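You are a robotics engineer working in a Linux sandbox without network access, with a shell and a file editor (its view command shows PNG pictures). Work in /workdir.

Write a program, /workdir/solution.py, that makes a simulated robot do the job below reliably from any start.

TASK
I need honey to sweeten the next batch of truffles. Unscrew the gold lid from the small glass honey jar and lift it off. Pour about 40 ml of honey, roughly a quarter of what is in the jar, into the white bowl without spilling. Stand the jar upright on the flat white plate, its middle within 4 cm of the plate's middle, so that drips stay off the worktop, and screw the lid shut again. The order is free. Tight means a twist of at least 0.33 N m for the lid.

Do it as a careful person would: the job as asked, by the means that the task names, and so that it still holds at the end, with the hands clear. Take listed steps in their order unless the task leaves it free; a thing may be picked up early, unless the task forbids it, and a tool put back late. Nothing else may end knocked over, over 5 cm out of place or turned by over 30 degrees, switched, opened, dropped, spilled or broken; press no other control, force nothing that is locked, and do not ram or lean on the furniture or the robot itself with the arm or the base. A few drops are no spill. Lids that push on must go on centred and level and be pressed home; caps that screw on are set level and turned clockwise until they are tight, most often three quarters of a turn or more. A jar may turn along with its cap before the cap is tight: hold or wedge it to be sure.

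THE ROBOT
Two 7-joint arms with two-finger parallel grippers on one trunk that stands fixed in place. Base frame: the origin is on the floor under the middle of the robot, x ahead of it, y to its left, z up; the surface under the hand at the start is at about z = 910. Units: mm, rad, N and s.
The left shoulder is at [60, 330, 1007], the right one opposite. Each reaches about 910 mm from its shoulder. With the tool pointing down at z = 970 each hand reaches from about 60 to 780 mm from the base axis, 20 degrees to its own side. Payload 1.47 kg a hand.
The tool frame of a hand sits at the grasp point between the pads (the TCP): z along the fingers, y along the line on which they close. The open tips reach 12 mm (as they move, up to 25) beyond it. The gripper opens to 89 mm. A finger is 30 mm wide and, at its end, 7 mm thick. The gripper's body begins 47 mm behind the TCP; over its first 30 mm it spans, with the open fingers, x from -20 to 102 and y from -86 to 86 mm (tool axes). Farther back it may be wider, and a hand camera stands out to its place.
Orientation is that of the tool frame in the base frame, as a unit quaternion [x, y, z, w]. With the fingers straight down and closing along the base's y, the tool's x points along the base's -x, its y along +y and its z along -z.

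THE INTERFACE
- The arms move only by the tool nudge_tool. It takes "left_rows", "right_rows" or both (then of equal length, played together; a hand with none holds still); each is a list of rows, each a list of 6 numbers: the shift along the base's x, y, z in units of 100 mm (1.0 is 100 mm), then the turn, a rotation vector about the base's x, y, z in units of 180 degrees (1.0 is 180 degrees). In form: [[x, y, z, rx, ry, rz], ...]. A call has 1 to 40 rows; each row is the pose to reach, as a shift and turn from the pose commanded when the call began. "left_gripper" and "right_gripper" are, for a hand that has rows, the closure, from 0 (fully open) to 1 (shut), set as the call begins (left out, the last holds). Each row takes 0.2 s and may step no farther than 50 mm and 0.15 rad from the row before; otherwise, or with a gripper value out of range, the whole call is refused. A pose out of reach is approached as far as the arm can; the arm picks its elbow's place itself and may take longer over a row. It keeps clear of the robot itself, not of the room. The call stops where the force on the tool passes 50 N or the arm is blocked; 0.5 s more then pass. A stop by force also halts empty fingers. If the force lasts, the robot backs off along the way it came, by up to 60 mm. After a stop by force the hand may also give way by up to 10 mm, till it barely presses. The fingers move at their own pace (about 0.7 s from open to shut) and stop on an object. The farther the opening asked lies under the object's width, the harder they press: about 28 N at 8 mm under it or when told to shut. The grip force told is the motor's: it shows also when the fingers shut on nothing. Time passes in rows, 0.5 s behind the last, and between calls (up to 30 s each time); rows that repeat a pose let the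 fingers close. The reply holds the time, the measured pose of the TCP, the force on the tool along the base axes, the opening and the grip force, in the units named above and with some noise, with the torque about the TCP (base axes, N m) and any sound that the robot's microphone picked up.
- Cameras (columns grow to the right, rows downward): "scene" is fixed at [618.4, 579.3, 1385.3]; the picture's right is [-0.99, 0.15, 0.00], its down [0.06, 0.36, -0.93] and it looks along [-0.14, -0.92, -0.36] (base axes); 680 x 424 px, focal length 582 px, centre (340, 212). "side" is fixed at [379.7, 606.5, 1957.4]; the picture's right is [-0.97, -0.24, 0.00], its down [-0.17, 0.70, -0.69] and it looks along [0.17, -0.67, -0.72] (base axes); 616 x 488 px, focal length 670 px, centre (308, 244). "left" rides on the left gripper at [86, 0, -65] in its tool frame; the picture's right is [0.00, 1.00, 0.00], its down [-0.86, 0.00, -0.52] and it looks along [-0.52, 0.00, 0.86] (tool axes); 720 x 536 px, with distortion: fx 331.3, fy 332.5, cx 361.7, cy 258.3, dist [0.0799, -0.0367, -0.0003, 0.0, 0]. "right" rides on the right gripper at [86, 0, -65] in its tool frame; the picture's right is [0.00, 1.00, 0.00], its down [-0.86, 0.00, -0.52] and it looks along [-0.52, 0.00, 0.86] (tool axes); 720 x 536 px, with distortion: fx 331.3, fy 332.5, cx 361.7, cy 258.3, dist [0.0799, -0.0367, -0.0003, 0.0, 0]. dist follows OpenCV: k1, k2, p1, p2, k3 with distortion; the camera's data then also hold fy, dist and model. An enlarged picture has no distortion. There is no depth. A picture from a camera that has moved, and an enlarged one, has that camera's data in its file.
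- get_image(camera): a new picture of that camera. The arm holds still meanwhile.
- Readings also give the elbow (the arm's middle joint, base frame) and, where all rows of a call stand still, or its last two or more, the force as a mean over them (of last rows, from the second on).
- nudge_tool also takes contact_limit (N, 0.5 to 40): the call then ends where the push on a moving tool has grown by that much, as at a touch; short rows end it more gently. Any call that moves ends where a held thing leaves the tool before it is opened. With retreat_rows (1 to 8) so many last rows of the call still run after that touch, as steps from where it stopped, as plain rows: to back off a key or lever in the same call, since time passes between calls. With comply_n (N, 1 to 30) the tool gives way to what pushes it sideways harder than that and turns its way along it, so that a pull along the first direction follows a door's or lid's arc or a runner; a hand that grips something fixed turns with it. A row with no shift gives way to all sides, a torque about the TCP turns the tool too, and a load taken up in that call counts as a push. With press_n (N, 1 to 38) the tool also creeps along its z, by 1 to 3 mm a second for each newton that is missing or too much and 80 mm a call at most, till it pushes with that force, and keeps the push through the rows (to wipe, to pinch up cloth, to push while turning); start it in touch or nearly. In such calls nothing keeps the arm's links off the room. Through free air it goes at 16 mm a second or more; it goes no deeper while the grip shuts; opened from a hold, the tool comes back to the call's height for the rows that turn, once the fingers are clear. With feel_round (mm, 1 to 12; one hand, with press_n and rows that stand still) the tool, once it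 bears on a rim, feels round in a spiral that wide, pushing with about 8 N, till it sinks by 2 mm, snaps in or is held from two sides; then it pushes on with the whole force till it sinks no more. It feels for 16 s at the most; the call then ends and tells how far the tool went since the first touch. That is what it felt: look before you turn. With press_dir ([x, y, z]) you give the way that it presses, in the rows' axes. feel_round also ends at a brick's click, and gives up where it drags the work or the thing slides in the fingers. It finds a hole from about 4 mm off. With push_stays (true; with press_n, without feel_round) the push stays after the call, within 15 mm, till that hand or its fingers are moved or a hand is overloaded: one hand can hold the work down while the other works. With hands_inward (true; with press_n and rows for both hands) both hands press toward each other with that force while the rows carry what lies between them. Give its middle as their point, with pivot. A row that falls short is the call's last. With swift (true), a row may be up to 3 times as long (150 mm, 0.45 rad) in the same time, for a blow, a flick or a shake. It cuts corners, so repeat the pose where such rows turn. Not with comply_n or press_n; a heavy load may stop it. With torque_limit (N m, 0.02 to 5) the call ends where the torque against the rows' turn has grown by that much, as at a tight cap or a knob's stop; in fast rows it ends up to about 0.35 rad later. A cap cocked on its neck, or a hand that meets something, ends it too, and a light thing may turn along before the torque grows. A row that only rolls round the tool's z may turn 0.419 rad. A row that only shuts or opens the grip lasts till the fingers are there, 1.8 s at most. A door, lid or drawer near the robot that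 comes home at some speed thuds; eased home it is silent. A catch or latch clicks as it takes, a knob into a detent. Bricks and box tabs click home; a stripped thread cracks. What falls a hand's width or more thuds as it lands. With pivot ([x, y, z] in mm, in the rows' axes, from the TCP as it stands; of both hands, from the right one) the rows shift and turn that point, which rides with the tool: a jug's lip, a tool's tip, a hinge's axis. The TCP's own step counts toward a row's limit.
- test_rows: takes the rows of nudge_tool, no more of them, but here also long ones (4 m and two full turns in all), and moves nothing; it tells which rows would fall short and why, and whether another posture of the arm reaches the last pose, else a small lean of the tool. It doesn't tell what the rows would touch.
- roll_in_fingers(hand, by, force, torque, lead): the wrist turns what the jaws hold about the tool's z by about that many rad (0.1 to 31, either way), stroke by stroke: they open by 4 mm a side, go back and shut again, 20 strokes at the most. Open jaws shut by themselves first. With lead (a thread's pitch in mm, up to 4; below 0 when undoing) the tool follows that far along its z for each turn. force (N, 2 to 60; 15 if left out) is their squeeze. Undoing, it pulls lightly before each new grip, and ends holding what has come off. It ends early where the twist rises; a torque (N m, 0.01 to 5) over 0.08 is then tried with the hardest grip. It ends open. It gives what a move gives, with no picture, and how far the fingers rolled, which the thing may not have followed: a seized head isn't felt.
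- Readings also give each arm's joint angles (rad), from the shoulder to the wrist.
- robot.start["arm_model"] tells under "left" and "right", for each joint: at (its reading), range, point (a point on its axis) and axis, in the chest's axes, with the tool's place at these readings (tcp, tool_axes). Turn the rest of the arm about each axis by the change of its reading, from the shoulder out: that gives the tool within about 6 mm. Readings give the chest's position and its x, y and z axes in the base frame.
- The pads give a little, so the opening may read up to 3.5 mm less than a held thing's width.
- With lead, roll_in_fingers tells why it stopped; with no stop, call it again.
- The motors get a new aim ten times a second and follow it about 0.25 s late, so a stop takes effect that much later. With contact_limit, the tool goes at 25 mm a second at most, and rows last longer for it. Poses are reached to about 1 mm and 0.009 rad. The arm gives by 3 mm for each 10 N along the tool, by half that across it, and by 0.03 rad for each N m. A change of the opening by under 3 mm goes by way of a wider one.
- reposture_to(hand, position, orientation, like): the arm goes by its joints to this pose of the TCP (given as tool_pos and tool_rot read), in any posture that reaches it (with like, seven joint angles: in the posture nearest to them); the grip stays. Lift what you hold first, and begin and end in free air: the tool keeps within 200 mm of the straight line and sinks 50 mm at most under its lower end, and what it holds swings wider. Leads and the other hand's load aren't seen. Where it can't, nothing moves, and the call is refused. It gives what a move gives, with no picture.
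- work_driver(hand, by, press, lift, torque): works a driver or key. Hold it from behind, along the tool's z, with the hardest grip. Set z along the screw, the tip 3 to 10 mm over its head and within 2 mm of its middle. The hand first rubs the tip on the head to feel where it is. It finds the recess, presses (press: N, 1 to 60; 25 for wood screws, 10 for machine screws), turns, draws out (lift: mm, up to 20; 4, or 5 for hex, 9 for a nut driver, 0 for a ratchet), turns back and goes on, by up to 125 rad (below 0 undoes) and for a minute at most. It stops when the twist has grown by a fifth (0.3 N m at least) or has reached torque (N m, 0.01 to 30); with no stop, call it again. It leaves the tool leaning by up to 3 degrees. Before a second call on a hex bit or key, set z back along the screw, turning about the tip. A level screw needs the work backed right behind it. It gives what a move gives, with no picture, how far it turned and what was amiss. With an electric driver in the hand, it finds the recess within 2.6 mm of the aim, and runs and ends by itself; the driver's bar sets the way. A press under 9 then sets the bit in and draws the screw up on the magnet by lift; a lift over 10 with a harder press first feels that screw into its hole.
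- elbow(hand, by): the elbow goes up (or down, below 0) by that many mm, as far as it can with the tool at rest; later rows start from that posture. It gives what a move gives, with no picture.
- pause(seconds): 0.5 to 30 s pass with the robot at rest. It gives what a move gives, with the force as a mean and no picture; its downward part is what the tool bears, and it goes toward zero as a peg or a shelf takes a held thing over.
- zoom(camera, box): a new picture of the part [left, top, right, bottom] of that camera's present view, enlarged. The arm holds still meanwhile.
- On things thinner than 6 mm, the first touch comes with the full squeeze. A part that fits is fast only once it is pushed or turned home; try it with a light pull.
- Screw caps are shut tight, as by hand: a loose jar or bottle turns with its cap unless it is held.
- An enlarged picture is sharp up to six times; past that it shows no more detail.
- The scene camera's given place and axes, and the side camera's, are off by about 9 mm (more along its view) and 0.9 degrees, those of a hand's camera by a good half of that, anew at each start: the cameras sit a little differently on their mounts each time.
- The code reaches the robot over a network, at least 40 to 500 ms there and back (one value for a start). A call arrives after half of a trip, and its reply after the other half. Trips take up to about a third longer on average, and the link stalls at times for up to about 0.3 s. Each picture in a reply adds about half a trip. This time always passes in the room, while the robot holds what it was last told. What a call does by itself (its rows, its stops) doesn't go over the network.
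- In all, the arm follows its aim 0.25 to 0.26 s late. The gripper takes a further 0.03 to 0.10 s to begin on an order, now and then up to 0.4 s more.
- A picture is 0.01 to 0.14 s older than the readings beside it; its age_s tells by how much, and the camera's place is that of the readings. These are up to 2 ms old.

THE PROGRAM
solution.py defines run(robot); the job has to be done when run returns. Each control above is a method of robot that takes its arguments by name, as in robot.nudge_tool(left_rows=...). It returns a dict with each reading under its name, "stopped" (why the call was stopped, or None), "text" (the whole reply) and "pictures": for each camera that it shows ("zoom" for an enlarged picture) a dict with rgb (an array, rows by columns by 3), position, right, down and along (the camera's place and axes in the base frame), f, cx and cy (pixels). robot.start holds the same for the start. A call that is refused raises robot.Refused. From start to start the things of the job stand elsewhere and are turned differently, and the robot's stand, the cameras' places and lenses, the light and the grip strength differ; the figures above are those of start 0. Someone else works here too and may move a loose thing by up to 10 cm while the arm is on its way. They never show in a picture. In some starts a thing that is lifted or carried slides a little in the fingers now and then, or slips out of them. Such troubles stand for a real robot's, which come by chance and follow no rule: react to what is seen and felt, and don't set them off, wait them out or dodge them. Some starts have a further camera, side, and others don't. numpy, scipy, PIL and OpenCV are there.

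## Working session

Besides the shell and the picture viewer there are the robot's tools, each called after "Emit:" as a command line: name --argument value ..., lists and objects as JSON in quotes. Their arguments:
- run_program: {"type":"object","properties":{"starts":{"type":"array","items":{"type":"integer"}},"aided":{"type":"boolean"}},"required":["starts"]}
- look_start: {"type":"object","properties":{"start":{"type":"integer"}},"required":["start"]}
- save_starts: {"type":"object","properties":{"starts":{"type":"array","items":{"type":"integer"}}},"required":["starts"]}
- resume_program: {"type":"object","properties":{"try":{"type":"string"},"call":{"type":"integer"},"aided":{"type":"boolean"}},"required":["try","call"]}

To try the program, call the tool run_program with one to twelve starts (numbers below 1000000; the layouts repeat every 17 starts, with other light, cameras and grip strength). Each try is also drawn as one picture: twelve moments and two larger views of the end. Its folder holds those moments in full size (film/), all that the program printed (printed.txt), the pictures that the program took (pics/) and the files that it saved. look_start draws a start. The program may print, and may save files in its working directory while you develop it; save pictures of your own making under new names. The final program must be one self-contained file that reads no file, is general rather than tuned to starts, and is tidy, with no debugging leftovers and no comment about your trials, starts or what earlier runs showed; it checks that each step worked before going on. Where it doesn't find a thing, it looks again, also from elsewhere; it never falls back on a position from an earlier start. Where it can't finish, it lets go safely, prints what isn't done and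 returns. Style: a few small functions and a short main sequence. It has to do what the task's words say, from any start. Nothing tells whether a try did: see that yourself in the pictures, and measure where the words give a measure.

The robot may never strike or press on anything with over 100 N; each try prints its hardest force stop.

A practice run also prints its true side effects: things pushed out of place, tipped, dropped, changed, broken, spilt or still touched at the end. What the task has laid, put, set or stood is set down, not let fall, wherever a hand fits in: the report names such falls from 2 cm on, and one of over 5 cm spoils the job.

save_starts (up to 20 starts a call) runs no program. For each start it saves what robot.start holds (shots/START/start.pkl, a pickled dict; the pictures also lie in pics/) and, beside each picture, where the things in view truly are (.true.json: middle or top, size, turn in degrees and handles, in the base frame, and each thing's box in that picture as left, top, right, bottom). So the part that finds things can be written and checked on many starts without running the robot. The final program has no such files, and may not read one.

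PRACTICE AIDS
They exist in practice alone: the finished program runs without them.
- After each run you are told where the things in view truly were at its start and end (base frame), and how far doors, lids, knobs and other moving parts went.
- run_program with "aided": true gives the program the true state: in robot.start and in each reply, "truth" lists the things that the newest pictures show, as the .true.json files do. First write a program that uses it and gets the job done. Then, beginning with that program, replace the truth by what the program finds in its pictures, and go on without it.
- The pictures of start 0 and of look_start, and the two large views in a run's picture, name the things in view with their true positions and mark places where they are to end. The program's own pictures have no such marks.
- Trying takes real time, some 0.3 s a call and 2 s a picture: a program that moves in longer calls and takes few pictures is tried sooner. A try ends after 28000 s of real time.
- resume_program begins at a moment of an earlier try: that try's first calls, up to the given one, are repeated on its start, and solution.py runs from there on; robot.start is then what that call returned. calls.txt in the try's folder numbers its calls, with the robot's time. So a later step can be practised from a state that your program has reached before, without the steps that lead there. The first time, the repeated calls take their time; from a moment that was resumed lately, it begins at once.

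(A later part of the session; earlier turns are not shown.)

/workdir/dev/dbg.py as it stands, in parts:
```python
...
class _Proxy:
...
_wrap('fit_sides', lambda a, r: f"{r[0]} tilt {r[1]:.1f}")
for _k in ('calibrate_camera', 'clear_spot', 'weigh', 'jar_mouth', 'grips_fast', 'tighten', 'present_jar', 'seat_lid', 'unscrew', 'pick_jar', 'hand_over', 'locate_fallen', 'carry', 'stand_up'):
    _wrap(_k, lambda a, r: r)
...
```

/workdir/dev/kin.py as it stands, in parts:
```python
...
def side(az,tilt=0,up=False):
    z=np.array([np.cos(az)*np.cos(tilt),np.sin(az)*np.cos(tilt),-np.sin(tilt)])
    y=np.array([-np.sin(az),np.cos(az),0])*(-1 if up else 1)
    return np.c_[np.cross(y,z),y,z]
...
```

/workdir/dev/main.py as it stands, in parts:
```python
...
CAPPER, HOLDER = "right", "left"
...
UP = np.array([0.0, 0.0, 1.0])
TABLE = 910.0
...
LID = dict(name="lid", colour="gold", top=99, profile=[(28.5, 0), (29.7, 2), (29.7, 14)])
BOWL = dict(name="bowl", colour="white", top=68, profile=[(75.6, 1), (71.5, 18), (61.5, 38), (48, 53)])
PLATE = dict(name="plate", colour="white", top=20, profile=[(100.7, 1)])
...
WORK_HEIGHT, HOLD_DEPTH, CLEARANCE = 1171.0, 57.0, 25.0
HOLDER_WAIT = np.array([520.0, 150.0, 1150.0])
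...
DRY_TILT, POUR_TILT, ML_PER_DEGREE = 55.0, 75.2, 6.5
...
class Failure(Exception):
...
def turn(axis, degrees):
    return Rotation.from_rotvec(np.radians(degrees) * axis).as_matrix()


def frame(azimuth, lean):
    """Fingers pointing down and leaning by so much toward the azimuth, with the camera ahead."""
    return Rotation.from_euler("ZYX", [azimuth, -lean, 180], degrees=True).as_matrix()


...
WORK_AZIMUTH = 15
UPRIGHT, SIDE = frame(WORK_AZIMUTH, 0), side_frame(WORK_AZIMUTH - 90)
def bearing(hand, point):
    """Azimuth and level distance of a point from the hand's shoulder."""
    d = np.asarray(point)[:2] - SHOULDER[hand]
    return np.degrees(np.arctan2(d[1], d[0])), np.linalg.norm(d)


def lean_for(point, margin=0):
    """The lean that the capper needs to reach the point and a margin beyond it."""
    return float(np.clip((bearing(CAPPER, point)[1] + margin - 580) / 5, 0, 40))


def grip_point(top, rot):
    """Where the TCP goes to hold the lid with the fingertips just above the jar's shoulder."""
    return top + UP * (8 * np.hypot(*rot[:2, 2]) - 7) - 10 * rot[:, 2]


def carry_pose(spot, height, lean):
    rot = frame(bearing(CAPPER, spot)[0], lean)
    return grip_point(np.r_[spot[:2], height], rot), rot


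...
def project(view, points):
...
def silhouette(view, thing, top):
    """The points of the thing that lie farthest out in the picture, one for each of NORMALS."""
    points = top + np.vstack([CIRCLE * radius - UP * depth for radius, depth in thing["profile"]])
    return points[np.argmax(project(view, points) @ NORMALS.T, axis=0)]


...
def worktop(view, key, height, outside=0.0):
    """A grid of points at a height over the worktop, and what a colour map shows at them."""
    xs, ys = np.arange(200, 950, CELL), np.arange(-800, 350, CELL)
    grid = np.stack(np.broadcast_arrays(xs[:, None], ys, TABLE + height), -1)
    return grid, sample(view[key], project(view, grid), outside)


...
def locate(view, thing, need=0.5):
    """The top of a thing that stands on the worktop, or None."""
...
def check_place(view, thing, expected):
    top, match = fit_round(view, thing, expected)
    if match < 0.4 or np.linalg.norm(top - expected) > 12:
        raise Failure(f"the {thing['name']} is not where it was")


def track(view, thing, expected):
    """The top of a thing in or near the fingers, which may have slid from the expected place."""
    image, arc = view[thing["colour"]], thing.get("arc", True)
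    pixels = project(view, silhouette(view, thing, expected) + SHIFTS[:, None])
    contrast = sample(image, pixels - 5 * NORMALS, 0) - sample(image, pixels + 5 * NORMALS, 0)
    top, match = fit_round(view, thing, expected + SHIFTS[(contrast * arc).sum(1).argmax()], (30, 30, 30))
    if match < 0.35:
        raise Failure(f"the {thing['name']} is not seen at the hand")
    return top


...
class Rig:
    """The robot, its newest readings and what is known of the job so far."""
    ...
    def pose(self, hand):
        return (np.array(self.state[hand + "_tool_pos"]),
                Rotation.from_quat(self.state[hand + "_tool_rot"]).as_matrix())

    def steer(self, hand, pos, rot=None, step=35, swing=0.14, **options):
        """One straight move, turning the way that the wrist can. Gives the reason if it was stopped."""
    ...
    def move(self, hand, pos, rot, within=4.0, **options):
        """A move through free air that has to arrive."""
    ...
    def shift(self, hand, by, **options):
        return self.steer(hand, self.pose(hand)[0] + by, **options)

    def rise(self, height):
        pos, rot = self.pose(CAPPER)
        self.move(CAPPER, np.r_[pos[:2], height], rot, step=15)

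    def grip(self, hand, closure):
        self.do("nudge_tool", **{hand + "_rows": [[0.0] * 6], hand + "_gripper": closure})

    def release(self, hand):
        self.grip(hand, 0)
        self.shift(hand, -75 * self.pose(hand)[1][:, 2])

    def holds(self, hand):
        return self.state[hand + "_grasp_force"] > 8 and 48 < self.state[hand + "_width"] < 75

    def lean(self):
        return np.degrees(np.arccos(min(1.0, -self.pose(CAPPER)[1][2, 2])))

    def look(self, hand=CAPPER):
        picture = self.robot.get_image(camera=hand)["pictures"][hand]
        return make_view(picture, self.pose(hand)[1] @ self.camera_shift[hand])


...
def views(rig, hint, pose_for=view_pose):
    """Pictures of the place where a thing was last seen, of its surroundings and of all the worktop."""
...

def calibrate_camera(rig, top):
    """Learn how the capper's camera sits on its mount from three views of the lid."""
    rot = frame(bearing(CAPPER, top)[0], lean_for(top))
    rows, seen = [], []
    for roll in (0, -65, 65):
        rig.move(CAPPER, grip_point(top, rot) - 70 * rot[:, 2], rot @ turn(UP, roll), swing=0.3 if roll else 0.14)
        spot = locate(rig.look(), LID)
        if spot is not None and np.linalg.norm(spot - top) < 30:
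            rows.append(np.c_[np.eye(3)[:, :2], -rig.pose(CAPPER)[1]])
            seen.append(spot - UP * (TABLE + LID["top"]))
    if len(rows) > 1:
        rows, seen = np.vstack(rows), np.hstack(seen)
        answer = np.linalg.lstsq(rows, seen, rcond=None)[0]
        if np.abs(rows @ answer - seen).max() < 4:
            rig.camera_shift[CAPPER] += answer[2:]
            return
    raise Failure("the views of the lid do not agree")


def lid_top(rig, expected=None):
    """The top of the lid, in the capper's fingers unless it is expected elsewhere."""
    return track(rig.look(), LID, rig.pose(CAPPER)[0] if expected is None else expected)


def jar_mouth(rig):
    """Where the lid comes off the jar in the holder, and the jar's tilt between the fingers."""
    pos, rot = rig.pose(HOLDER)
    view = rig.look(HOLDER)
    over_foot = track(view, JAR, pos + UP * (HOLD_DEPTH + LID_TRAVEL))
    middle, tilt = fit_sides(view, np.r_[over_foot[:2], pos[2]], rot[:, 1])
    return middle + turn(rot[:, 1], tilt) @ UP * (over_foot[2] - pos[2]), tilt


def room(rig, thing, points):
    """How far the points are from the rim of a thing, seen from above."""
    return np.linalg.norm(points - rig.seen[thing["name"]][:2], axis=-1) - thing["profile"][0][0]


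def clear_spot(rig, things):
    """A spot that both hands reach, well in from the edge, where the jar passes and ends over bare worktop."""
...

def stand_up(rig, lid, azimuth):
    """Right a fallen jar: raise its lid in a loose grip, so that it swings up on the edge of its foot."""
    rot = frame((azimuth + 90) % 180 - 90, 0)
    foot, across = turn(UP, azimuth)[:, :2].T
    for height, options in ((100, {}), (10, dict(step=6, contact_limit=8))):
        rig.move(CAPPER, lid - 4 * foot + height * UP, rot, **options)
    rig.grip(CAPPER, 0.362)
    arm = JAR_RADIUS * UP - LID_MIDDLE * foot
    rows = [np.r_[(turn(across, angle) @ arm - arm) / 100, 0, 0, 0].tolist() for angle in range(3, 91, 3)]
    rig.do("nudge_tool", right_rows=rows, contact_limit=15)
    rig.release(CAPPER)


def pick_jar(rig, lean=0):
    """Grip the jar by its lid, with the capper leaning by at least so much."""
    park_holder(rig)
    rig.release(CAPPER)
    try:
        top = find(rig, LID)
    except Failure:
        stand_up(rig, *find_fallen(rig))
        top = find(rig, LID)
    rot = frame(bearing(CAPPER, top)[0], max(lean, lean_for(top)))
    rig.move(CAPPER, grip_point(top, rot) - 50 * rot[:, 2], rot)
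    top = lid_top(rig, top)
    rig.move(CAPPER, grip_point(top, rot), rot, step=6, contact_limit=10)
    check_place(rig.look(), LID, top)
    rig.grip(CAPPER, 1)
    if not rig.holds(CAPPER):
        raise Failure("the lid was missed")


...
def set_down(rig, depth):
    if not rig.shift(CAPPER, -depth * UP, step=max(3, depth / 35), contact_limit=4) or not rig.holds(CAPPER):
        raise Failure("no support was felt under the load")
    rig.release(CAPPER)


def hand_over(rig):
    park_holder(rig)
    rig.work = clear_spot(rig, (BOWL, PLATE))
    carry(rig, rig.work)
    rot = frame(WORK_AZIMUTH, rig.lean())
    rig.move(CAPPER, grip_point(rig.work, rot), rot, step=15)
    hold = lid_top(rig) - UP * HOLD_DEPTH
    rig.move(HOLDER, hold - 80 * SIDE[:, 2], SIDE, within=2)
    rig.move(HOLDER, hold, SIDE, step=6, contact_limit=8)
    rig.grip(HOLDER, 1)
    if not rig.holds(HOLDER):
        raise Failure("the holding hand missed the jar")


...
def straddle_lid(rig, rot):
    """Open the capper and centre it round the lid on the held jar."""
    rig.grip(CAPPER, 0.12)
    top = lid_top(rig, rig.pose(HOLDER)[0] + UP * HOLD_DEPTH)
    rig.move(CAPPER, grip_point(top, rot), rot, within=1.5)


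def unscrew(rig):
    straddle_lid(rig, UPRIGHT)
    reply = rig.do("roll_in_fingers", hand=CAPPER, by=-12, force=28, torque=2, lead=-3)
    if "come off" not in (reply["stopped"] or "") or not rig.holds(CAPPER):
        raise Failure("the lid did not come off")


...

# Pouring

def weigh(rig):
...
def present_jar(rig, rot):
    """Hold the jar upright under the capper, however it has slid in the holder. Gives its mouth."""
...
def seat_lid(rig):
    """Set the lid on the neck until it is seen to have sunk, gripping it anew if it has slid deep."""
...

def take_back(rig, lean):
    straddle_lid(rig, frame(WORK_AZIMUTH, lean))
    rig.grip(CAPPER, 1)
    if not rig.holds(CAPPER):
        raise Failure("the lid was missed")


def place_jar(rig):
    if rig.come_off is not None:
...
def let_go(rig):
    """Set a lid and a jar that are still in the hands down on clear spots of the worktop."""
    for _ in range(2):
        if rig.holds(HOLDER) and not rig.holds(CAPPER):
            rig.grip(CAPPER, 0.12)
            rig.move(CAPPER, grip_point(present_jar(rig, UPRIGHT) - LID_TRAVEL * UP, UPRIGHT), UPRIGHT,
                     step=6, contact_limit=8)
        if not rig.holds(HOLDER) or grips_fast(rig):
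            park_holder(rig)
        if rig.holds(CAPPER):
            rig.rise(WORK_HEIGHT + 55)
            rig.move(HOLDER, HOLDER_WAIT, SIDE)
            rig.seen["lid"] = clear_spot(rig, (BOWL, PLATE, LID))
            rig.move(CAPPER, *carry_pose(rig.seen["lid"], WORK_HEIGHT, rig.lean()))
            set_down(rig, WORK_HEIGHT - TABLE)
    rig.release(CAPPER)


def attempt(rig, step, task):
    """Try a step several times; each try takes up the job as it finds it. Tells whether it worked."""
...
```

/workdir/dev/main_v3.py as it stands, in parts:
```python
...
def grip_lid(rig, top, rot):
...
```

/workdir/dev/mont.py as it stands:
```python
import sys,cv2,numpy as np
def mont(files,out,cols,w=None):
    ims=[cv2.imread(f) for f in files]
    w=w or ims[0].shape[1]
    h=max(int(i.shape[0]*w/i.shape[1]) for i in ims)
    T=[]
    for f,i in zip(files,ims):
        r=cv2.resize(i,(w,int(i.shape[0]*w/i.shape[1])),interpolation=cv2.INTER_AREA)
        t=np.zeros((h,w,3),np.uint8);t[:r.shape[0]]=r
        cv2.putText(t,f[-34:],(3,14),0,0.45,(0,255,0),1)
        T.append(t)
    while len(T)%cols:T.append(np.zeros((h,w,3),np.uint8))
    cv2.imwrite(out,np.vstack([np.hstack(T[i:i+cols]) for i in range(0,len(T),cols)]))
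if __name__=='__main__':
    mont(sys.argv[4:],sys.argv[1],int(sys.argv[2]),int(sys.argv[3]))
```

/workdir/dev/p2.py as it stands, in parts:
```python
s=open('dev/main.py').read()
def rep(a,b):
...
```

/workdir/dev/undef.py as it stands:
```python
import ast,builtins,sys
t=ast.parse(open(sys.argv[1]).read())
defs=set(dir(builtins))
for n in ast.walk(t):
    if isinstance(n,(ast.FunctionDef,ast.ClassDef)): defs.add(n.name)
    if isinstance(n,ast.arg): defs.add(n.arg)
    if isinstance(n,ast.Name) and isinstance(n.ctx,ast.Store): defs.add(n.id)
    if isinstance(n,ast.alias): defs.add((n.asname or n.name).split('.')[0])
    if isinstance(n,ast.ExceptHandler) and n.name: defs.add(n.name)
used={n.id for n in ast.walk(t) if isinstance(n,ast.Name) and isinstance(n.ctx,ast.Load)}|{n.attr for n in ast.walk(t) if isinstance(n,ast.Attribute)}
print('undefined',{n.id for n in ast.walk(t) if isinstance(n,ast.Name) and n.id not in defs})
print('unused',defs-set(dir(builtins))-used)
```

View /workdir/dev/m.png

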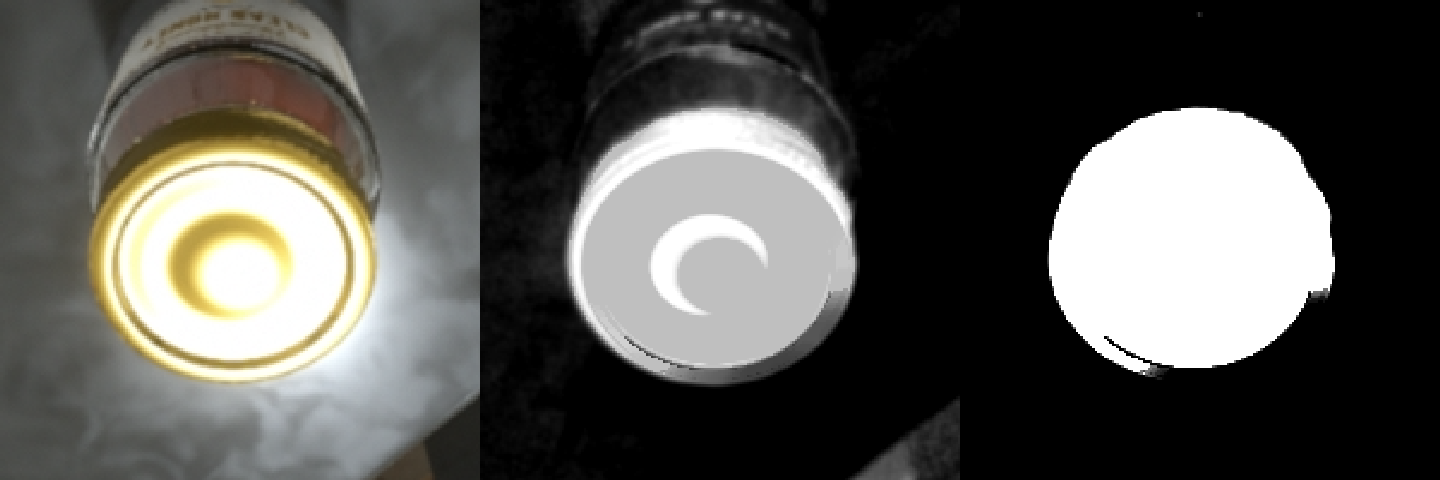

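```bash
cd /workdir; python - <<'EOF'
s=open('dev/main.py').read()
def rep(a,b):
    global s
    assert s.count(a)==1,(s.count(a),a)
    s=s.replace(a,b)
rep('''BOWL = dict(''','''LOOSE_LID = dict(LID, top=14)
BOWL = dict(''')
rep('''def calibrate_camera(rig, top):''','''def find_dropped(rig):
    """Search for a loose lid. The bowl is blanked out, as the honey in it looks much the same."""
    for view in views(rig, rig.seen["lid"]):
        outline = project(view, silhouette(view, BOWL, rig.seen["bowl"]))
        top = locate({**view, "is_gold": cv2.fillConvexPoly(view["is_gold"], np.int32(outline), 0)}, LOOSE_LID, 0.25)
        if top is not None:
            rig.seen["lid"] = top
            return top
    raise Failure("the lid was not found")


def calibrate_camera(rig, top):''')
rep('''def jar_mouth(rig):''','''def hover(rig, top, lean=0):
    """Measure the lid from close above. Gives its top and the capper's orientation."""
    rot = frame(bearing(CAPPER, top)[0], max(lean, lean_for(top)))
    rig.move(CAPPER, grip_point(top, rot) - 50 * rot[:, 2], rot)
    return lid_top(rig, top), rot


def jar_mouth(rig):''')
rep('''    rot = frame(bearing(CAPPER, top)[0], max(lean, lean_for(top)))
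    rig.move(CAPPER, grip_point(top, rot) - 50 * rot[:, 2], rot)
    top = lid_top(rig, top)
    rig.move(CAPPER, grip_point(top, rot), rot, step=6, contact_limit=10)
    check_place(rig.look(), LID, top)
    rig.grip(CAPPER, 1)
    if not rig.holds(CAPPER):
        raise Failure("the lid was missed")
''','''    top, rot = hover(rig, top, lean)
    rig.move(CAPPER, grip_point(top, rot), rot, step=6, contact_limit=10)
    check_place(rig.look(), LID, top)
    grip_lid(rig)
''')
rep('''def stand_up(rig, lid, azimuth):''','''def grip_lid(rig):
    rig.grip(CAPPER, 1)
    if not rig.holds(CAPPER):
        raise Failure("the lid was missed")


def stand_up(rig, lid, azimuth):''')
rep('''def take_back(rig, lean):
    straddle_lid(rig, frame(WORK_AZIMUTH, lean))
    rig.grip(CAPPER, 1)
    if not rig.holds(CAPPER):
        raise Failure("the lid was missed")


''','')
rep('''        take_back(rig, lean)
''','''        straddle_lid(rig, frame(WORK_AZIMUTH, lean))
        grip_lid(rig)
''')
rep('''def hand_over(rig):''','''def put_aside(rig):
    """Set what the capper holds down on a clear spot of the worktop."""
    rig.rise(WORK_HEIGHT + 55)
    rig.move(HOLDER, HOLDER_WAIT, SIDE)
    rig.seen["lid"] = clear_spot(rig, (BOWL, PLATE, LID))
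    rig.move(CAPPER, *carry_pose(rig.seen["lid"], WORK_HEIGHT, rig.lean()))
    set_down(rig, WORK_HEIGHT - TABLE)


def hand_over(rig):''')
rep('''            rig.rise(WORK_HEIGHT + 55)
            rig.move(HOLDER, HOLDER_WAIT, SIDE)
            rig.seen["lid"] = clear_spot(rig, (BOWL, PLATE, LID))
            rig.move(CAPPER, *carry_pose(rig.seen["lid"], WORK_HEIGHT, rig.lean()))
            set_down(rig, WORK_HEIGHT - TABLE)
''','''            put_aside(rig)
''')
rep('''# Pouring
''','''# Getting a dropped lid back

def pinch_lid(rig, top, rot):
    """Grip a loose lid with the fingertips just above the surface under it."""
    rig.move(CAPPER, grip_point(top + 60 * UP, rot), rot)
    rig.steer(CAPPER, grip_point(top + 7 * UP, rot), step=6, contact_limit=4)
    grip_lid(rig)


def top_is_up(rig, top):
    """Feel with shut fingertips whether the lid's top faces up, rather than its hollow."""
    rig.grip(CAPPER, 1)
    touched = rig.steer(CAPPER, np.r_[top[:2], TABLE + 30], step=2, contact_limit=2)
    rig.rise(top[2] + 60)
    rig.grip(CAPPER, 0)
    return bool(touched)


def turn_over(rig, top):
    """Roll the lid onto its edge and, with a fresh grip, on over it, swinging the camera to the roomier side."""
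    azimuth = max(bearing(CAPPER, top)[0] + np.array([-70, 70]), key=lambda a: min(
        room(rig, thing, top[:2] + 120 * turn(UP, a)[:2, 0]) for thing in (BOWL, PLATE)))
    for height, start, end in ((7, 55, -38), (28, 45, 0)):
        middle = np.r_[top[:2], TABLE + height]
        pinch_lid(rig, middle + 7 * UP, frame(azimuth, start))
        pos, rot = rig.pose(CAPPER)
        rig.rise(pos[2] + 45)
        rig.move(CAPPER, middle + 45 * UP + frame(azimuth, end) @ rot.T @ (pos - middle), frame(azimuth, end))
        set_down(rig, 60)


def fetch_lid(rig):
    """Pick up a dropped lid by way of a clear spot, where it lies flat and can be turned over."""
    rig.move(HOLDER, HOLDER_WAIT, SIDE)
    pinch_lid(rig, *hover(rig, find_dropped(rig)))
    put_aside(rig)
    for _ in range(3):
        top, rot = hover(rig, find_dropped(rig))
        if top_is_up(rig, top):
            pinch_lid(rig, top, rot)
            rig.rise(WORK_HEIGHT)
            return
        turn_over(rig, top)
    raise Failure("the lid could not be turned over")


def regain_lid(rig):
    """Get the lid into the capper again, off the jar's neck or from where it has dropped."""
    rig.release(CAPPER)
    present_jar(rig, UPRIGHT)
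    try:
        unscrew(rig)
    except Failure:
        rig.release(CAPPER)
        fetch_lid(rig)


# Pouring
''')
rep('''    if not rig.holds(CAPPER):
        unscrew(rig)
    seat_lid(rig)''','''    if not rig.holds(CAPPER):
        regain_lid(rig)
    seat_lid(rig)''')
open('dev/main.py','w').write(s)
d=open('dev/dbg.py').read()
d=d.replace("'carry', 'stand_up'):","'carry', 'stand_up', 'find_dropped', 'hover', 'top_is_up', 'turn_over', 'fetch_lid', 'regain_lid', 'pinch_lid'):")
open('dev/dbg.py','w').write(d)
EOF
cat > dev/r5.py <<'EOF'

def _resume(robot, S):
    rig = Rig.__new__(Rig); rig.robot = _Proxy(robot); rig.robot._last = robot.start; rig.state = robot.start
    rig.camera_shift = {CAPPER: np.array(S['cs']), HOLDER: np.array(S['hs'])}
    rig.come_off = Rotation.from_quat(S['come']).as_matrix(); rig.work = np.array(S['work'])
    rig.seen = dict(lid=np.array(S['work']), bowl=np.array(S['bowl']), plate=np.array(S['plate']))
    rig.full, rig.pour_tilt = None, POUR_TILT
    return rig
STATE = {'cs': [5.55, 5.52, -8.25], 'hs': [-1.35, -4.14, 7.17], 'come': [0.1273, 0.9918, 0.0064, 0.0038], 'work': [(540.0), (-240.0), 1171.0], 'bowl': [738.3, 47.4, 979.3], 'plate': [565.7, -426.6, 930.8]}
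ATTEMPTS = 2
def run(robot):
    rig = _resume(robot, STATE)
    if attempt(rig, close_jar, "screw the lid shut"):
        attempt(rig, place_jar, "stand the jar on the plate")
        attempt(rig, let_go, "let go")
EOF
python dev/undef.py dev/main.py; cat dev/main.py dev/dbg.py dev/r5.py > solution.py
```

```text
undefined set()
unused {'__init__', 'run', '_'}
```

Emit:
resume_program --try "031_start105" --call 83 --aided true

```text
start 105: the program ran to its end; ended at 298 s after 30 calls; force stops 0; side effects: honey jar is still touched; picture: runs/032_start105/film.png
truly, at the start (base frame, mm): honey jar middle [544.0, -209.0, 958.0], turned 44.0 degrees; cereal bowl middle [738.0, 45.0, 944.0], turned -6.0 degrees; side plate top [564.0, -429.0, 916.0], turned 6.0 degrees; lid middle [544.0, -209.0, 1002.0], turned 44.0 degrees; food processor dial middle [148.0, -529.0, 981.0], turned to 0.0 degrees (shut 0.0, open 60.0); spark button middle [485.0, 299.0, 920.0], slid to -0.0 (shut 0.0, open 3.0); small burner cap middle [615.0, 294.0, 938.0], turned -90.0 degrees; front right hob knob middle [487.0, 363.0, 927.0], turned to 0.0 degrees (shut 0.0, open 160.0)
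truly, at the end (base frame, mm): honey jar middle [521.0, 149.0, 1153.0], turned 44.0 degrees; cereal bowl middle [738.0, 45.0, 944.0], turned -6.0 degrees; side plate top [564.0, -429.0, 916.0], turned 6.0 degrees; lid middle [627.0, -382.0, 932.0], turned 58.0 degrees; side plate middle [564.0, -429.0, 920.0], turned 6.0 degrees; small burner cap middle [615.0, 294.0, 938.0], turned -90.0 degrees; spark button middle [485.0, 299.0, 920.0], slid to -0.0 (shut 0.0, open 3.0); bunch of spotted bananas middle [873.0, -489.0, 1072.0], turned -108.0 degrees; wire banana stand middle [884.0, -503.0, 1070.0], turned -108.0 degrees; front right hob knob middle [487.0, 363.0, 927.0], turned to 0.0 degrees (shut 0.0, open 160.0); pan support middle [715.0, 302.0, 934.0], turned -90.0 degrees; back right hob knob middle [487.0, 419.0, 927.0], turned to 0.0 degrees (shut 0.0, open 160.0); large burner cap middle [815.0, 294.0, 938.0], turned -90.0 degrees; back left hob knob middle [487.0, 475.0, 927.0], turned to 0.0 degrees (shut 0.0, open 160.0); orange middle [780.0, 418.0, 1007.0], turned 30.0 degrees; orange middle [738.0, 477.0, 1004.0], turned -44.0 degrees
truly, parts that move: food processor dial turns from 0 (shut) to 60 (open) degrees: 0 at the start, 0 to 0 on the way, 0 at the end; spark button slides from 0 (shut) to 3 (open) mm: -0 at the start, -0 to -0 on the way, -0 at the end; front right hob knob turns from 0 (shut) to 160 (open) degrees: 0 at the start, 0 to 0 on the way, 0 at the end; back right hob knob turns from 0 (shut) to 160 (open) degrees: 0 at the start, 0 to 0 on the way, 0 at the end; back left hob knob turns from 0 (shut) to 160 (open) degrees: 0 at the start, 0 to 0 on the way, 0 at the end; oven timer dial turns from 0 (shut) to 270 (open) degrees: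 0 at the start, 0 to 0 on the way, 0 at the end; front left hob knob turns from 0 (shut) to 160 (open) degrees: 0 at the start, 0 to 0 on the way, 0 at the end
[14] retry close_jar: the lid is not seen at the hand
[30] retry close_jar: the lid is not seen at the hand
Not done: screw the lid shut (the lid is not seen at the hand)
```

```bash
cd /workdir; cut -c1-190 runs/032_start105/log.txt | grep -v "^      L" | head -60; ls runs/032_start105/*.png; python dev/mont.py dev/m.png 2 720 $(ls runs/032_start105/v0*.png | head -4)
```

```text
[1] t243.7 nudge_tool {'right_rows': 1, 'right_gripper': 0}
      R p[484.6, -118.5, 1120.9] F[0.01, -0.09, 0.08] T[0.0, 0.0, 0.0] w88.8 g0.1 q[ 0.2 -0.3 -0.   2.1  0.7  1.  -1.3]
[2] t245.2 nudge_tool {'right_rows': 3}
      R p[469.1, -166.3, 1179.2] F[0.2, 0.7, -0.1] T[-0.02, -0.05, 0.0] w88.8 g0.0 q[ 0.2 -0.4 -0.1  2.   0.7  1.2 -1.3]
[3] t248.0 nudge_tool {'right_rows': 9}
      R p[542.4, -241.0, 1240.2] F[-0.6, -0.5, 1.8] T[0.01, -0.05, -0.02] w88.8 g0.0 q[ 0.1  0.3  0.1  0.8 -0.   2.  -0.1]
[4] t252.2 nudge_tool {'left_rows': 16}
      R p[542.6, -240.5, 1238.7] F[-0.2, 0.4, -0.6] T[0.0, -0.01, 0.0] w88.8 g0.0 q[ 0.1  0.3  0.1  0.8 -0.   2.  -0.1]
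[5] tNone get_image {'camera': 'left'} honey jar [540.0, -240.0, 1114.0] tilt 1 yaw 44.0; cereal bowl [738.0, 45.0, 944.0] tilt 0 yaw -6.0; lid [627.0, -382.0, 932.0] tilt 161 yaw 58.0;
   # fit_round jar [ 539.8 -239.3 1172.3] match 0.61
   # fit_sides [ 539.9 -238.9 1110.9] tilt -0.8
   # jar_mouth (array([ 539.6, -238.1, 1172.3]), np.float64(-0.8069350813610384))
   # present_jar [ 539.6 -238.1 1172.3]
[6] t254.6 nudge_tool {'right_rows': 1, 'right_gripper': 0.12}
      R p[542.7, -240.6, 1238.7] F[0.16, 0.24, -0.21] T[-0.02, -0.01, 0.02] w77.9 g0.1 q[ 0.1  0.3  0.1  0.8 -0.   2.  -0.1]
[7] tNone get_image {'camera': 'right'} honey jar [540.0, -240.0, 1114.0] tilt 1 yaw 44.0; cereal bowl [738.0, 45.0, 944.0] tilt 0 yaw -6.0; lid [627.0, -382.0, 932.0] tilt 161 yaw 58.0;
   # fit_round lid [ 551.  -236.8 1124.5] match 0.26
   # unscrew FAILURE the lid is not seen at the hand
[8] t256.8 nudge_tool {'right_rows': 1, 'right_gripper': 0}
      R p[542.8, -240.6, 1238.7] F[0.1, 0.12, -0.33] T[-0.01, -0.01, -0.04] w88.9 g0.2 q[ 0.1  0.3  0.1  0.8 -0.   2.  -0.1]
[9] t258.3 nudge_tool {'right_rows': 3}
      R p[541.0, -240.6, 1261.3] F[-0.6, -0.2, 0.6] T[0.01, -0.02, -0.01] w88.9 g0.1 q[ 0.2  0.5  0.1  0.5 -0.   2.2 -0.1]
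      right hand out of reach, approached as far as the arm can: row 2 (row 2: the arm is stretched; short by 26.0 mm and 0.0 rad)
[10] t262.1 nudge_tool {'left_rows': 12}
      R p[541.0, -240.7, 1261.0] F[0.1, -0.7, 0.2] T[-0.02, 0.0, 0.0] w88.9 g0.1 q[ 0.2  0.5  0.   0.5 -0.   2.2 -0.1]
[11] t264.2 nudge_tool {'right_rows': 4}
      R p[456.9, -254.6, 1177.9] F[0.8, 0.2, 1.2] T[0.0, -0.02, 0.04] w88.9 g0.0 q[ 0.1 -0.5  0.   2.   0.   1.3 -0. ]
[12] tNone get_image {'camera': 'right'} honey jar [520.0, 153.0, 1155.0] tilt 1 yaw 44.0; cereal bowl [738.0, 45.0, 944.0] tilt 0 yaw -6.0; lid [627.0, -382.0, 932.0] tilt 161 yaw 58.0;
   # fit_round lid [ 632.7 -386.6  925.3] match 0.62
   # fit_round lid [ 635.1 -390.5  913.1] match 0.62
   # fit_round lid [ 633.  -386.4  926.5] match 0.62
   # locate lid [ 632.7 -386.6  925.3]
   # find_dropped [ 632.7 -386.6  925.3]
[13] t267.9 nudge_tool {'right_rows': 9}
      R p[633.7, -387.6, 977.2] F[-0.1, 0.2, -0.8] T[0.02, 0.03, -0.02] w88.9 g0.1 q[-0.   0.4 -0.1  1.5  0.   1.2 -0. ]
[14] tNone get_image {'camera': 'right'} honey jar [520.0, 153.0, 1155.0] tilt 1 yaw 44.0; cereal bowl [738.0, 45.0, 944.0] tilt 0 yaw -6.0; lid [627.0, -382.0, 932.0] tilt 161 yaw 58.0;
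   # fit_round lid [ 609.5 -380.8  915. ] match 0.32
   # hover FAILURE the lid is not seen at the hand
   # fetch_lid FAILURE the lid is not seen at the hand
   # regain_lid FAILURE the lid is not seen at the hand
   # STEP close_jar FAILED the lid is not seen at the hand
[15] t269.8 nudge_tool {'right_rows': 1, 'right_gripper': 0}
      R p[633.6, -387.2, 977.5] F[0.12, -0.04, -0.22] T[-0.05, 0.02, -0.01] w88.9 g0.0 q[-0.   0.4 -0.1  1.6  0.   1.2 -0. ]
[16] t271.5 nudge_tool {'right_rows': 3}
      R p[633.0, -386.7, 1051.5] F[0.7, -0.2, 0.8] T[0.01, -0.01, -0.01] w88.9 g0.1 q[-0.   0.4 -0.1  1.3  0.   1.4 -0. ]
[17] t274.0 nudge_tool {'right_rows': 8}
      R p[541.4, -240.1, 1240.3] F[-0.3, 0.3, 0.6] T[-0.01, 0.05, -0.01] w88.9 g0.1 q[ 0.2  0.3  0.   0.8 -0.   2.  -0.1]
[18] t278.9 nudge_tool {'left_rows': 16}
      R p[541.1, -240.2, 1240.3] F[-1.0, -0.6, 0.1] T[0.04, -0.02, 0.01] w88.9 g0.1 q[ 0.2  0.3  0.   0.8 -0.   2.  -0.1]
[19] tNone get_image {'camera': 'left'} honey jar [541.0, -242.0, 1115.0] tilt 1 yaw 44.0; cereal bowl [738.0, 45.0, 944.0] tilt 0 yaw -6.0; lid [627.0, -382.0, 932.0] tilt 161 yaw 58.0;
   # fit_round jar [ 540.6 -241.5 1173.8] match 0.71
   # fit_sides [ 540.5 -240.9 1112. ] tilt -0.9
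   # jar_mouth (array([ 540.3, -239.9, 1173.8]), np.float64(-0.9075227504122942))
   # present_jar [ 540.3 -239.9 1173.8]
[20] t281.2 nudge_tool {'right_rows': 1, 'right_gripper': 0.12}
      R p[541.1, -240.2, 1240.3] F[0.12, -0.01, 0.04] T[-0.02, -0.03, -0.03] w78.0 g0.0 q[ 0.2  0.3  0.   0.8 -0.   2.  -0.1]
[21] tNone get_image {'camera': 'right'} honey jar [541.0, -242.0, 1115.0] tilt 1 yaw 44.0; cereal bowl [738.0, 45.0, 944.0] tilt 0 yaw -6.0; lid [627.0, -382.0, 932.0] tilt 161 yaw 58.0;
   # fit_round lid [ 540.9 -240.9 1108.7] match 0.26
   # unscrew FAILURE the lid is not seen at the hand
[22] t283.5 nudge_tool {'right_rows': 1, 'right_gripper': 0}
runs/032_start105/film.png
runs/032_start105/v005.png
runs/032_start105/v007.png
runs/032_start105/v012.png
runs/032_start105/v014.png
runs/032_start105/v019.png
runs/032_start105/v021.png
runs/032_start105/v027.png
runs/032_start105/v030.png
```

View /workdir/dev/m.png

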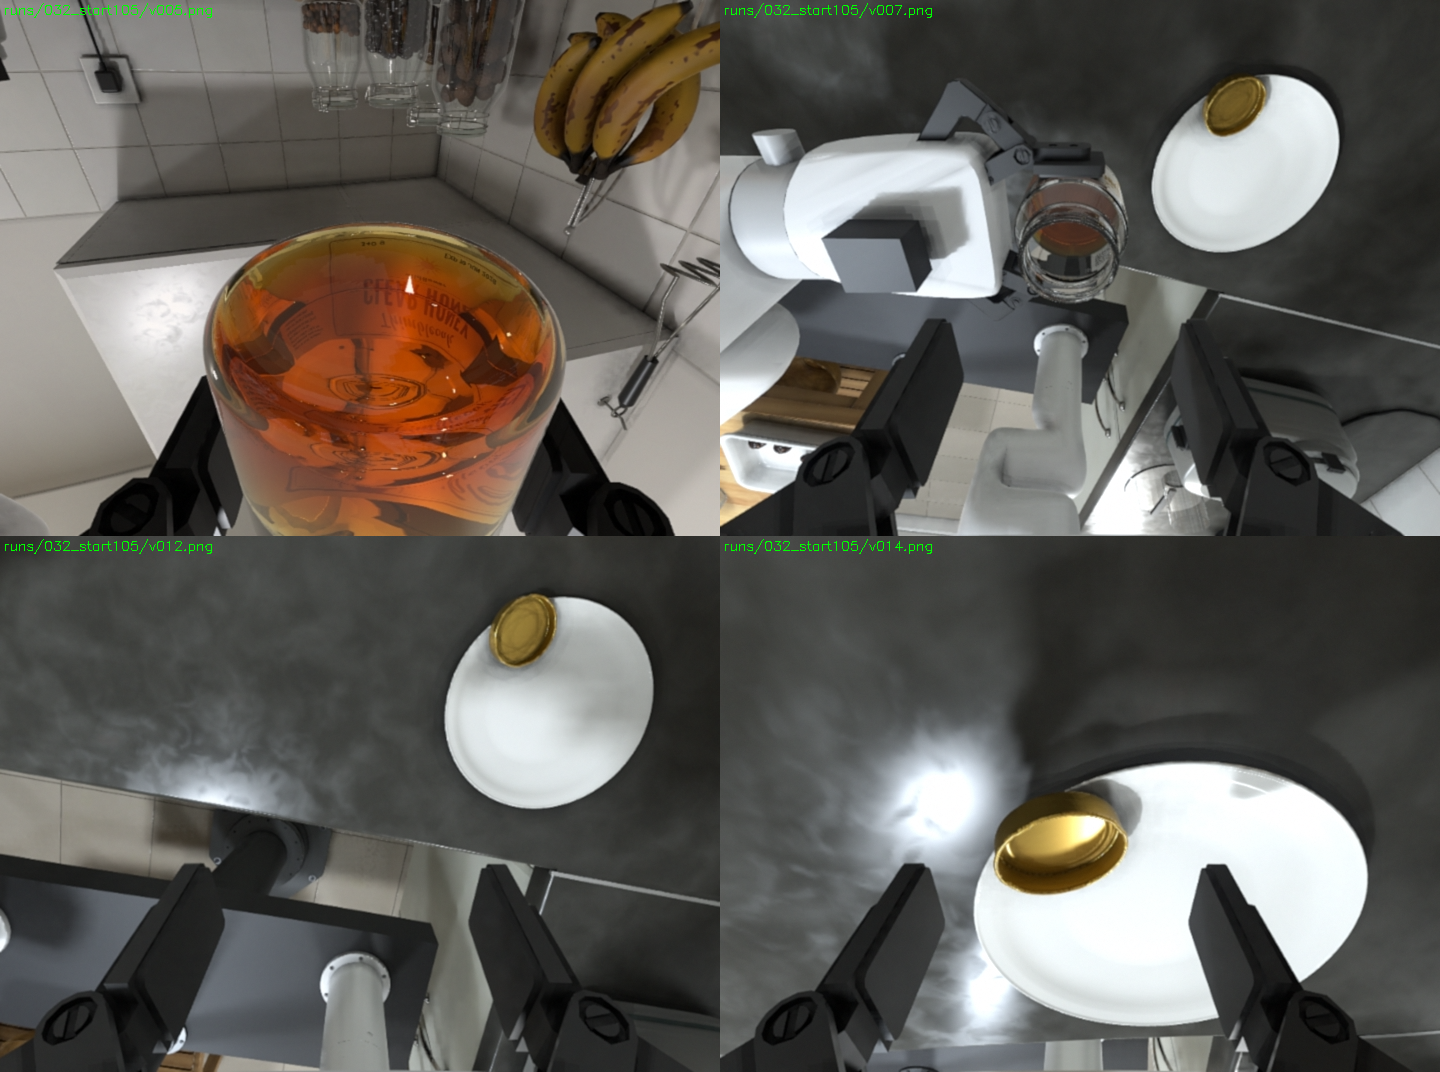

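```bash
cd /workdir; python - <<'EOF'
s=open('dev/main.py').read()
def rep(a,b):
    global s
    assert s.count(a)==1,(s.count(a),a)
    s=s.replace(a,b)
rep('''def hover(rig, top, lean=0):
    """Measure the lid from close above. Gives its top and the capper's orientation."""
    rot = frame(bearing(CAPPER, top)[0], max(lean, lean_for(top)))
    rig.move(CAPPER, grip_point(top, rot) - 50 * rot[:, 2], rot)
    return lid_top(rig, top), rot


''','')
rep('''    top, rot = hover(rig, top, lean)
''','''    rot = frame(bearing(CAPPER, top)[0], max(lean, lean_for(top)))
    rig.move(CAPPER, grip_point(top, rot) - 50 * rot[:, 2], rot)
    top = lid_top(rig, top)
''')
rep('''    if match < 0.35:
''','''    if match < 0.35 or np.abs(top - expected).max() > 36:
''')
a=s.index('# Getting a dropped lid back'); b=s.index('# Pouring\n')
s=s[:a]+'''# Getting a dropped lid back

def pinch_lid(rig, top, rot):
    """Grip a loose lid low down: feel for the surface under it and leave room for the shutting fingers."""
    rig.move(CAPPER, grip_point(top + 60 * UP, rot), rot)
    rig.shift(CAPPER, -80 * UP, step=2.1, contact_limit=3)
    rig.shift(CAPPER, -10 * rot[:, 2])
    grip_lid(rig)


def grip_across(rig, top):
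    """The capper's orientation for a loose lid; near the plate, the fingers shut along its rim."""
    azimuth = bearing(CAPPER, top)[0]
    if room(rig, PLATE, top[:2]) < 40:
        x, y, _ = turn(UP, -azimuth) @ (top - rig.seen["plate"])
        azimuth += np.degrees(np.arctan(y / x))
    return frame(azimuth, lean_for(top))


def top_is_up(rig, top):
    """Feel with shut fingertips whether the lid's top faces up, rather than its hollow."""
    rig.move(CAPPER, top + 45 * UP, grip_across(rig, top), right_gripper=1)
    touched = rig.steer(CAPPER, np.r_[top[:2], TABLE + 30], step=2, contact_limit=3)
    rig.shift(CAPPER, 30 * UP)
    rig.release(CAPPER)
    return bool(touched)


def turn_over(rig, top):
    """Roll the lid onto its edge and, with a fresh grip, on over it, swinging the camera to the roomier side."""
    azimuth = max(bearing(CAPPER, top)[0] + np.array([-70, 70]), key=lambda a: min(
        room(rig, thing, top[:2] + 120 * turn(UP, a)[:2, 0]) for thing in (BOWL, PLATE)))
    for ahead, start, end in ((0, 55, -38), (12, 45, 0)):
        pinch_lid(rig, top + ahead * turn(UP, azimuth)[:, 0], frame(azimuth, start))
        pos, rot = rig.pose(CAPPER)
        middle = top + UP * (7 + 1.5 * ahead - 14)
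        rig.rise(pos[2] + 45)
        rig.move(CAPPER, middle + 45 * UP + frame(azimuth, end) @ rot.T @ (pos - middle), frame(azimuth, end))
        set_down(rig, 60)


def fetch_lid(rig):
    """Pick up a dropped lid by way of a clear spot, where it lies flat and can be turned over."""
    rig.move(HOLDER, HOLDER_WAIT, SIDE)
    top = find_dropped(rig)
    pinch_lid(rig, top, grip_across(rig, top))
    put_aside(rig)
    for _ in range(3):
        top = find_dropped(rig)
        if top_is_up(rig, top):
            pinch_lid(rig, top, grip_across(rig, top))
            rig.rise(WORK_HEIGHT)
            return
        turn_over(rig, top)
    raise Failure("the lid could not be turned over")


def regain_lid(rig):
    """Get the lid into the capper again, off the jar's neck or from where it has dropped."""
    rig.release(CAPPER)
    mouth = present_jar(rig, UPRIGHT)
    try:
        lid_top(rig, mouth)
    except Failure:
        fetch_lid(rig)
    else:
        unscrew(rig)


'''+s[b:]
open('dev/main.py','w').write(s)
d=open('dev/dbg.py').read()
d=d.replace("'hover', ","")
open('dev/dbg.py','w').write(d)
EOF
python dev/undef.py dev/main.py; cat dev/main.py dev/dbg.py dev/r5.py > solution.py
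cat >> solution.py <<'EOF'
_g = Rig.grip
def _g2(self, hand, c):
    _g(self, hand, c)
    if self.pose(CAPPER)[0][2] < 1000: self.robot.get_image(camera=CAPPER)
Rig.grip = _g2
EOF
```

```text
undefined set()
unused {'__init__', '_', 'run'}
```

Emit:
resume_program --try "031_start105" --call 83 --aided true

```text
start 105: the program ran to its end; ended at 292 s after 22 calls; force stops 0; side effects: honey jar is still touched; honey jar/cap is still touched; picture: runs/033_start105/film.png
truly, at the start (base frame, mm): honey jar middle [544.0, -209.0, 958.0], turned 44.0 degrees; cereal bowl middle [738.0, 45.0, 944.0], turned -6.0 degrees; side plate top [564.0, -429.0, 916.0], turned 6.0 degrees; lid middle [544.0, -209.0, 1002.0], turned 44.0 degrees; food processor dial middle [148.0, -529.0, 981.0], turned to 0.0 degrees (shut 0.0, open 60.0); spark button middle [485.0, 299.0, 920.0], slid to -0.0 (shut 0.0, open 3.0); small burner cap middle [615.0, 294.0, 938.0], turned -90.0 degrees; front right hob knob middle [487.0, 363.0, 927.0], turned to 0.0 degrees (shut 0.0, open 160.0)
truly, at the end (base frame, mm): honey jar middle [540.0, -239.0, 1113.0], turned 34.0 degrees; cereal bowl middle [738.0, 45.0, 944.0], turned -6.0 degrees; side plate top [564.0, -429.0, 916.0], turned 6.0 degrees; lid middle [544.0, -241.0, 1219.0], turned -166.0 degrees; side plate middle [564.0, -429.0, 920.0], turned 6.0 degrees; wire masher middle [925.0, -378.0, 1328.0], turned -90.0 degrees; bunch of spotted bananas middle [873.0, -489.0, 1072.0], turned -108.0 degrees
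truly, parts that move: food processor dial turns from 0 (shut) to 60 (open) degrees: 0 at the start, 0 to 0 on the way, 0 at the end; spark button slides from 0 (shut) to 3 (open) mm: -0 at the start, -0 to -0 on the way, -0 at the end; front right hob knob turns from 0 (shut) to 160 (open) degrees: 0 at the start, 0 to 0 on the way, 0 at the end; back right hob knob turns from 0 (shut) to 160 (open) degrees: 0 at the start, 0 to 0 on the way, 0 at the end; back left hob knob turns from 0 (shut) to 160 (open) degrees: 0 at the start, 0 to 0 on the way, 0 at the end; oven timer dial turns from 0 (shut) to 270 (open) degrees: 0 at the start, 0 to 0 on the way, 0 at the end; front left hob knob turns from 0 (shut) to 160 (open) degrees: 0 at the start, 0 to 0 on the way, 0 at the end
[18] retry close_jar: the right hand does not reach [ 631. -383. 1226.]
[22] retry close_jar: the lid is not seen at the hand
Not done: screw the lid shut (the lid is not seen at the hand)
```

```bash
cd /workdir; cut -c1-190 runs/033_start105/log.txt | grep -v "^      L" | sed -n 14,70p; python dev/mont.py dev/m.png 2 600 $(ls runs/033_start105/v0*.png | tail -4)
```

```text
[6] tNone get_image {'camera': 'right'} honey jar [540.0, -239.0, 1112.0] tilt 1 yaw 40.0; cereal bowl [738.0, 45.0, 944.0] tilt 0 yaw -6.0; lid [627.0, -382.0, 932.0] tilt 161 yaw 58.0;
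   # fit_round lid [ 563.1 -233.5 1146.3] match 0.00
[7] t258.3 nudge_tool {'left_rows': 12}
      R p[542.3, -239.8, 1239.1] F[0.4, 0.5, -0.2] T[0.0, -0.02, -0.01] w88.8 g0.1 q[ 0.1  0.3  0.1  0.8 -0.   2.  -0.1]
[8] t260.2 nudge_tool {'right_rows': 4}
      R p[457.2, -256.1, 1174.0] F[-0.4, 0.0, 1.0] T[0.01, 0.01, 0.02] w88.8 g0.1 q[ 0.1 -0.5  0.1  2.   0.   1.3 -0. ]
[9] tNone get_image {'camera': 'right'} honey jar [521.0, 153.0, 1152.0] tilt 1 yaw 40.0; cereal bowl [738.0, 45.0, 944.0] tilt 0 yaw -6.0; lid [627.0, -382.0, 932.0] tilt 161 yaw 58.0;
   # fit_round lid [ 631.2 -385.3  929.9] match 0.58
   # fit_round lid [ 634.7 -390.5  913.9] match 0.56
   # fit_round lid [ 632.8 -386.7  926.1] match 0.67
   # locate lid [ 631.2 -385.3  929.9]
   # find_dropped [ 631.2 -385.3  929.9]
[10] t263.8 nudge_tool {'right_rows': 9}
      R p[633.5, -384.6, 992.5] F[0.6, -0.1, 0.0] T[0.01, 0.02, -0.02] w88.8 g0.0 q[-0.   0.4 -0.1  1.5  0.   1.3 -0.7]
[11] t270.2 nudge_tool {'right_rows': 39, 'contact_limit': 3}
      R p[632.4, -383.9, 941.9] F[0.0, -0.1, 0.8] T[0.0, 0.03, 0.01] w88.8 g0.2 q[-0.   0.4 -0.1  1.6  0.   1.1 -0.7]
      stopped in row 27 (right hand): the force on the tool changed by as much as was asked; the commanded pose now lies on the row's line, as far along as the tool got
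[12] t271.3 nudge_tool {'right_rows': 1}
      R p[631.1, -383.1, 952.4] F[-0.1, -0.2, 0.1] T[0.0, 0.01, 0.01] w88.8 g0.1 q[ 0.   0.4 -0.1  1.6  0.   1.2 -0.7]
[13] t273.4 nudge_tool {'right_rows': 1, 'right_gripper': 1}
      R p[631.2, -383.2, 952.5] F[-0.14, -0.08, 0.06] T[-0.02, -0.03, 0.03] w59.5 g28.7 q[ 0.   0.4 -0.1  1.6  0.   1.2 -0.7]
[14] tNone get_image {'camera': 'right'} honey jar [521.0, 153.0, 1152.0] tilt 1 yaw 40.0; cereal bowl [738.0, 45.0, 944.0] tilt 0 yaw -6.0; lid [628.0, -385.0, 934.0] tilt 157 yaw 61.0;
   # pinch_lid None
[15] t278.2 nudge_tool {'right_rows': 19}
      R p[630.3, -384.3, 1178.6] F[-0.6, 0.9, 0.4] T[0.03, 0.0, 0.01] w59.5 g27.9 q[-0.1  0.7 -0.1  0.4  0.1  2.  -0.7]
      right hand out of reach, approached as far as the arm can: row 16 (row 16: the arm is stretched; short by 6.0 mm and 0.0 rad)
[16] t279.3 nudge_tool {'right_rows': 4}
      R p[629.5, -384.1, 1179.6] F[-0.1, -0.6, -1.4] T[0.02, -0.01, 0.0] w59.5 g27.9 q[-0.1  0.7 -0.1  0.4  0.1  2.  -0.7]
      right hand out of reach, approached as far as the arm can: row 1 (row 1: the arm is stretched; short by 11.0 mm and 0.0 rad)
[17] t280.4 nudge_tool {'right_rows': 4}
      R p[628.7, -383.4, 1180.2] F[0.7, -0.3, 0.9] T[-0.01, 0.03, 0.01] w59.5 g27.9 q[-0.1  0.7 -0.1  0.4  0.1  2.  -0.7]
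      right hand out of reach, approached as far as the arm can: row 1 (row 1: the arm is stretched; short by 11.0 mm and 0.0 rad)
[18] t281.6 nudge_tool {'right_rows': 4}
      R p[628.0, -384.6, 1181.1] F[-0.3, 0.2, 0.0] T[0.0, 0.0, 0.01] w59.5 g27.6 q[-0.1  0.7 -0.1  0.4  0.1  2.  -0.7]
      right hand out of reach, approached as far as the arm can: row 1 (row 1: the arm is stretched; short by 10.0 mm and 0.0 rad)
   # fetch_lid FAILURE the right hand does not reach [ 631. -383. 1226.]
   # regain_lid FAILURE the right hand does not reach [ 631. -383. 1226.]
   # STEP close_jar FAILED the right hand does not reach [ 631. -383. 1226.]
[19] t286.0 nudge_tool {'right_rows': 17}
      R p[540.8, -241.0, 1237.4] F[0.2, 0.3, -0.3] T[0.02, 0.02, 0.03] w58.3 g26.6 q[-0.1  0.3  0.3  0.9 -0.1  2.  -2.6]
[20] t290.3 nudge_tool {'left_rows': 16}
      R p[540.9, -241.1, 1237.9] F[-0.2, -0.1, -0.7] T[-0.01, -0.01, 0.0] w58.3 g27.1 q[-0.1  0.3  0.3  0.9 -0.1  2.  -2.6]
[21] tNone get_image {'camera': 'left'} honey jar [540.0, -239.0, 1113.0] tilt 0 yaw 34.0; cereal bowl [738.0, 45.0, 944.0] tilt 0 yaw -6.0; lid [544.0, -241.0, 1219.0] tilt 157 yaw -166.0;
   # fit_round jar [ 539.7 -238.4 1172. ] match 0.80
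   # fit_sides [ 539.5 -238.1 1112.8] tilt -0.4
   # jar_mouth (array([ 539.4, -237.7, 1172. ]), np.float64(-0.42672329956851646))
   # present_jar [ 539.4 -237.7 1172. ]
[22] tNone get_image {'camera': 'right'} honey jar [540.0, -239.0, 1113.0] tilt 0 yaw 34.0; cereal bowl [738.0, 45.0, 944.0] tilt 0 yaw -6.0; lid [544.0, -241.0, 1219.0] tilt 157 yaw -166.0;
   # fit_round lid [ 563.9 -253.5 1209.2] match 0.24
   # seat_lid FAILURE the lid is not seen at the hand
   # STEP close_jar FAILED the lid is not seen at the hand
```

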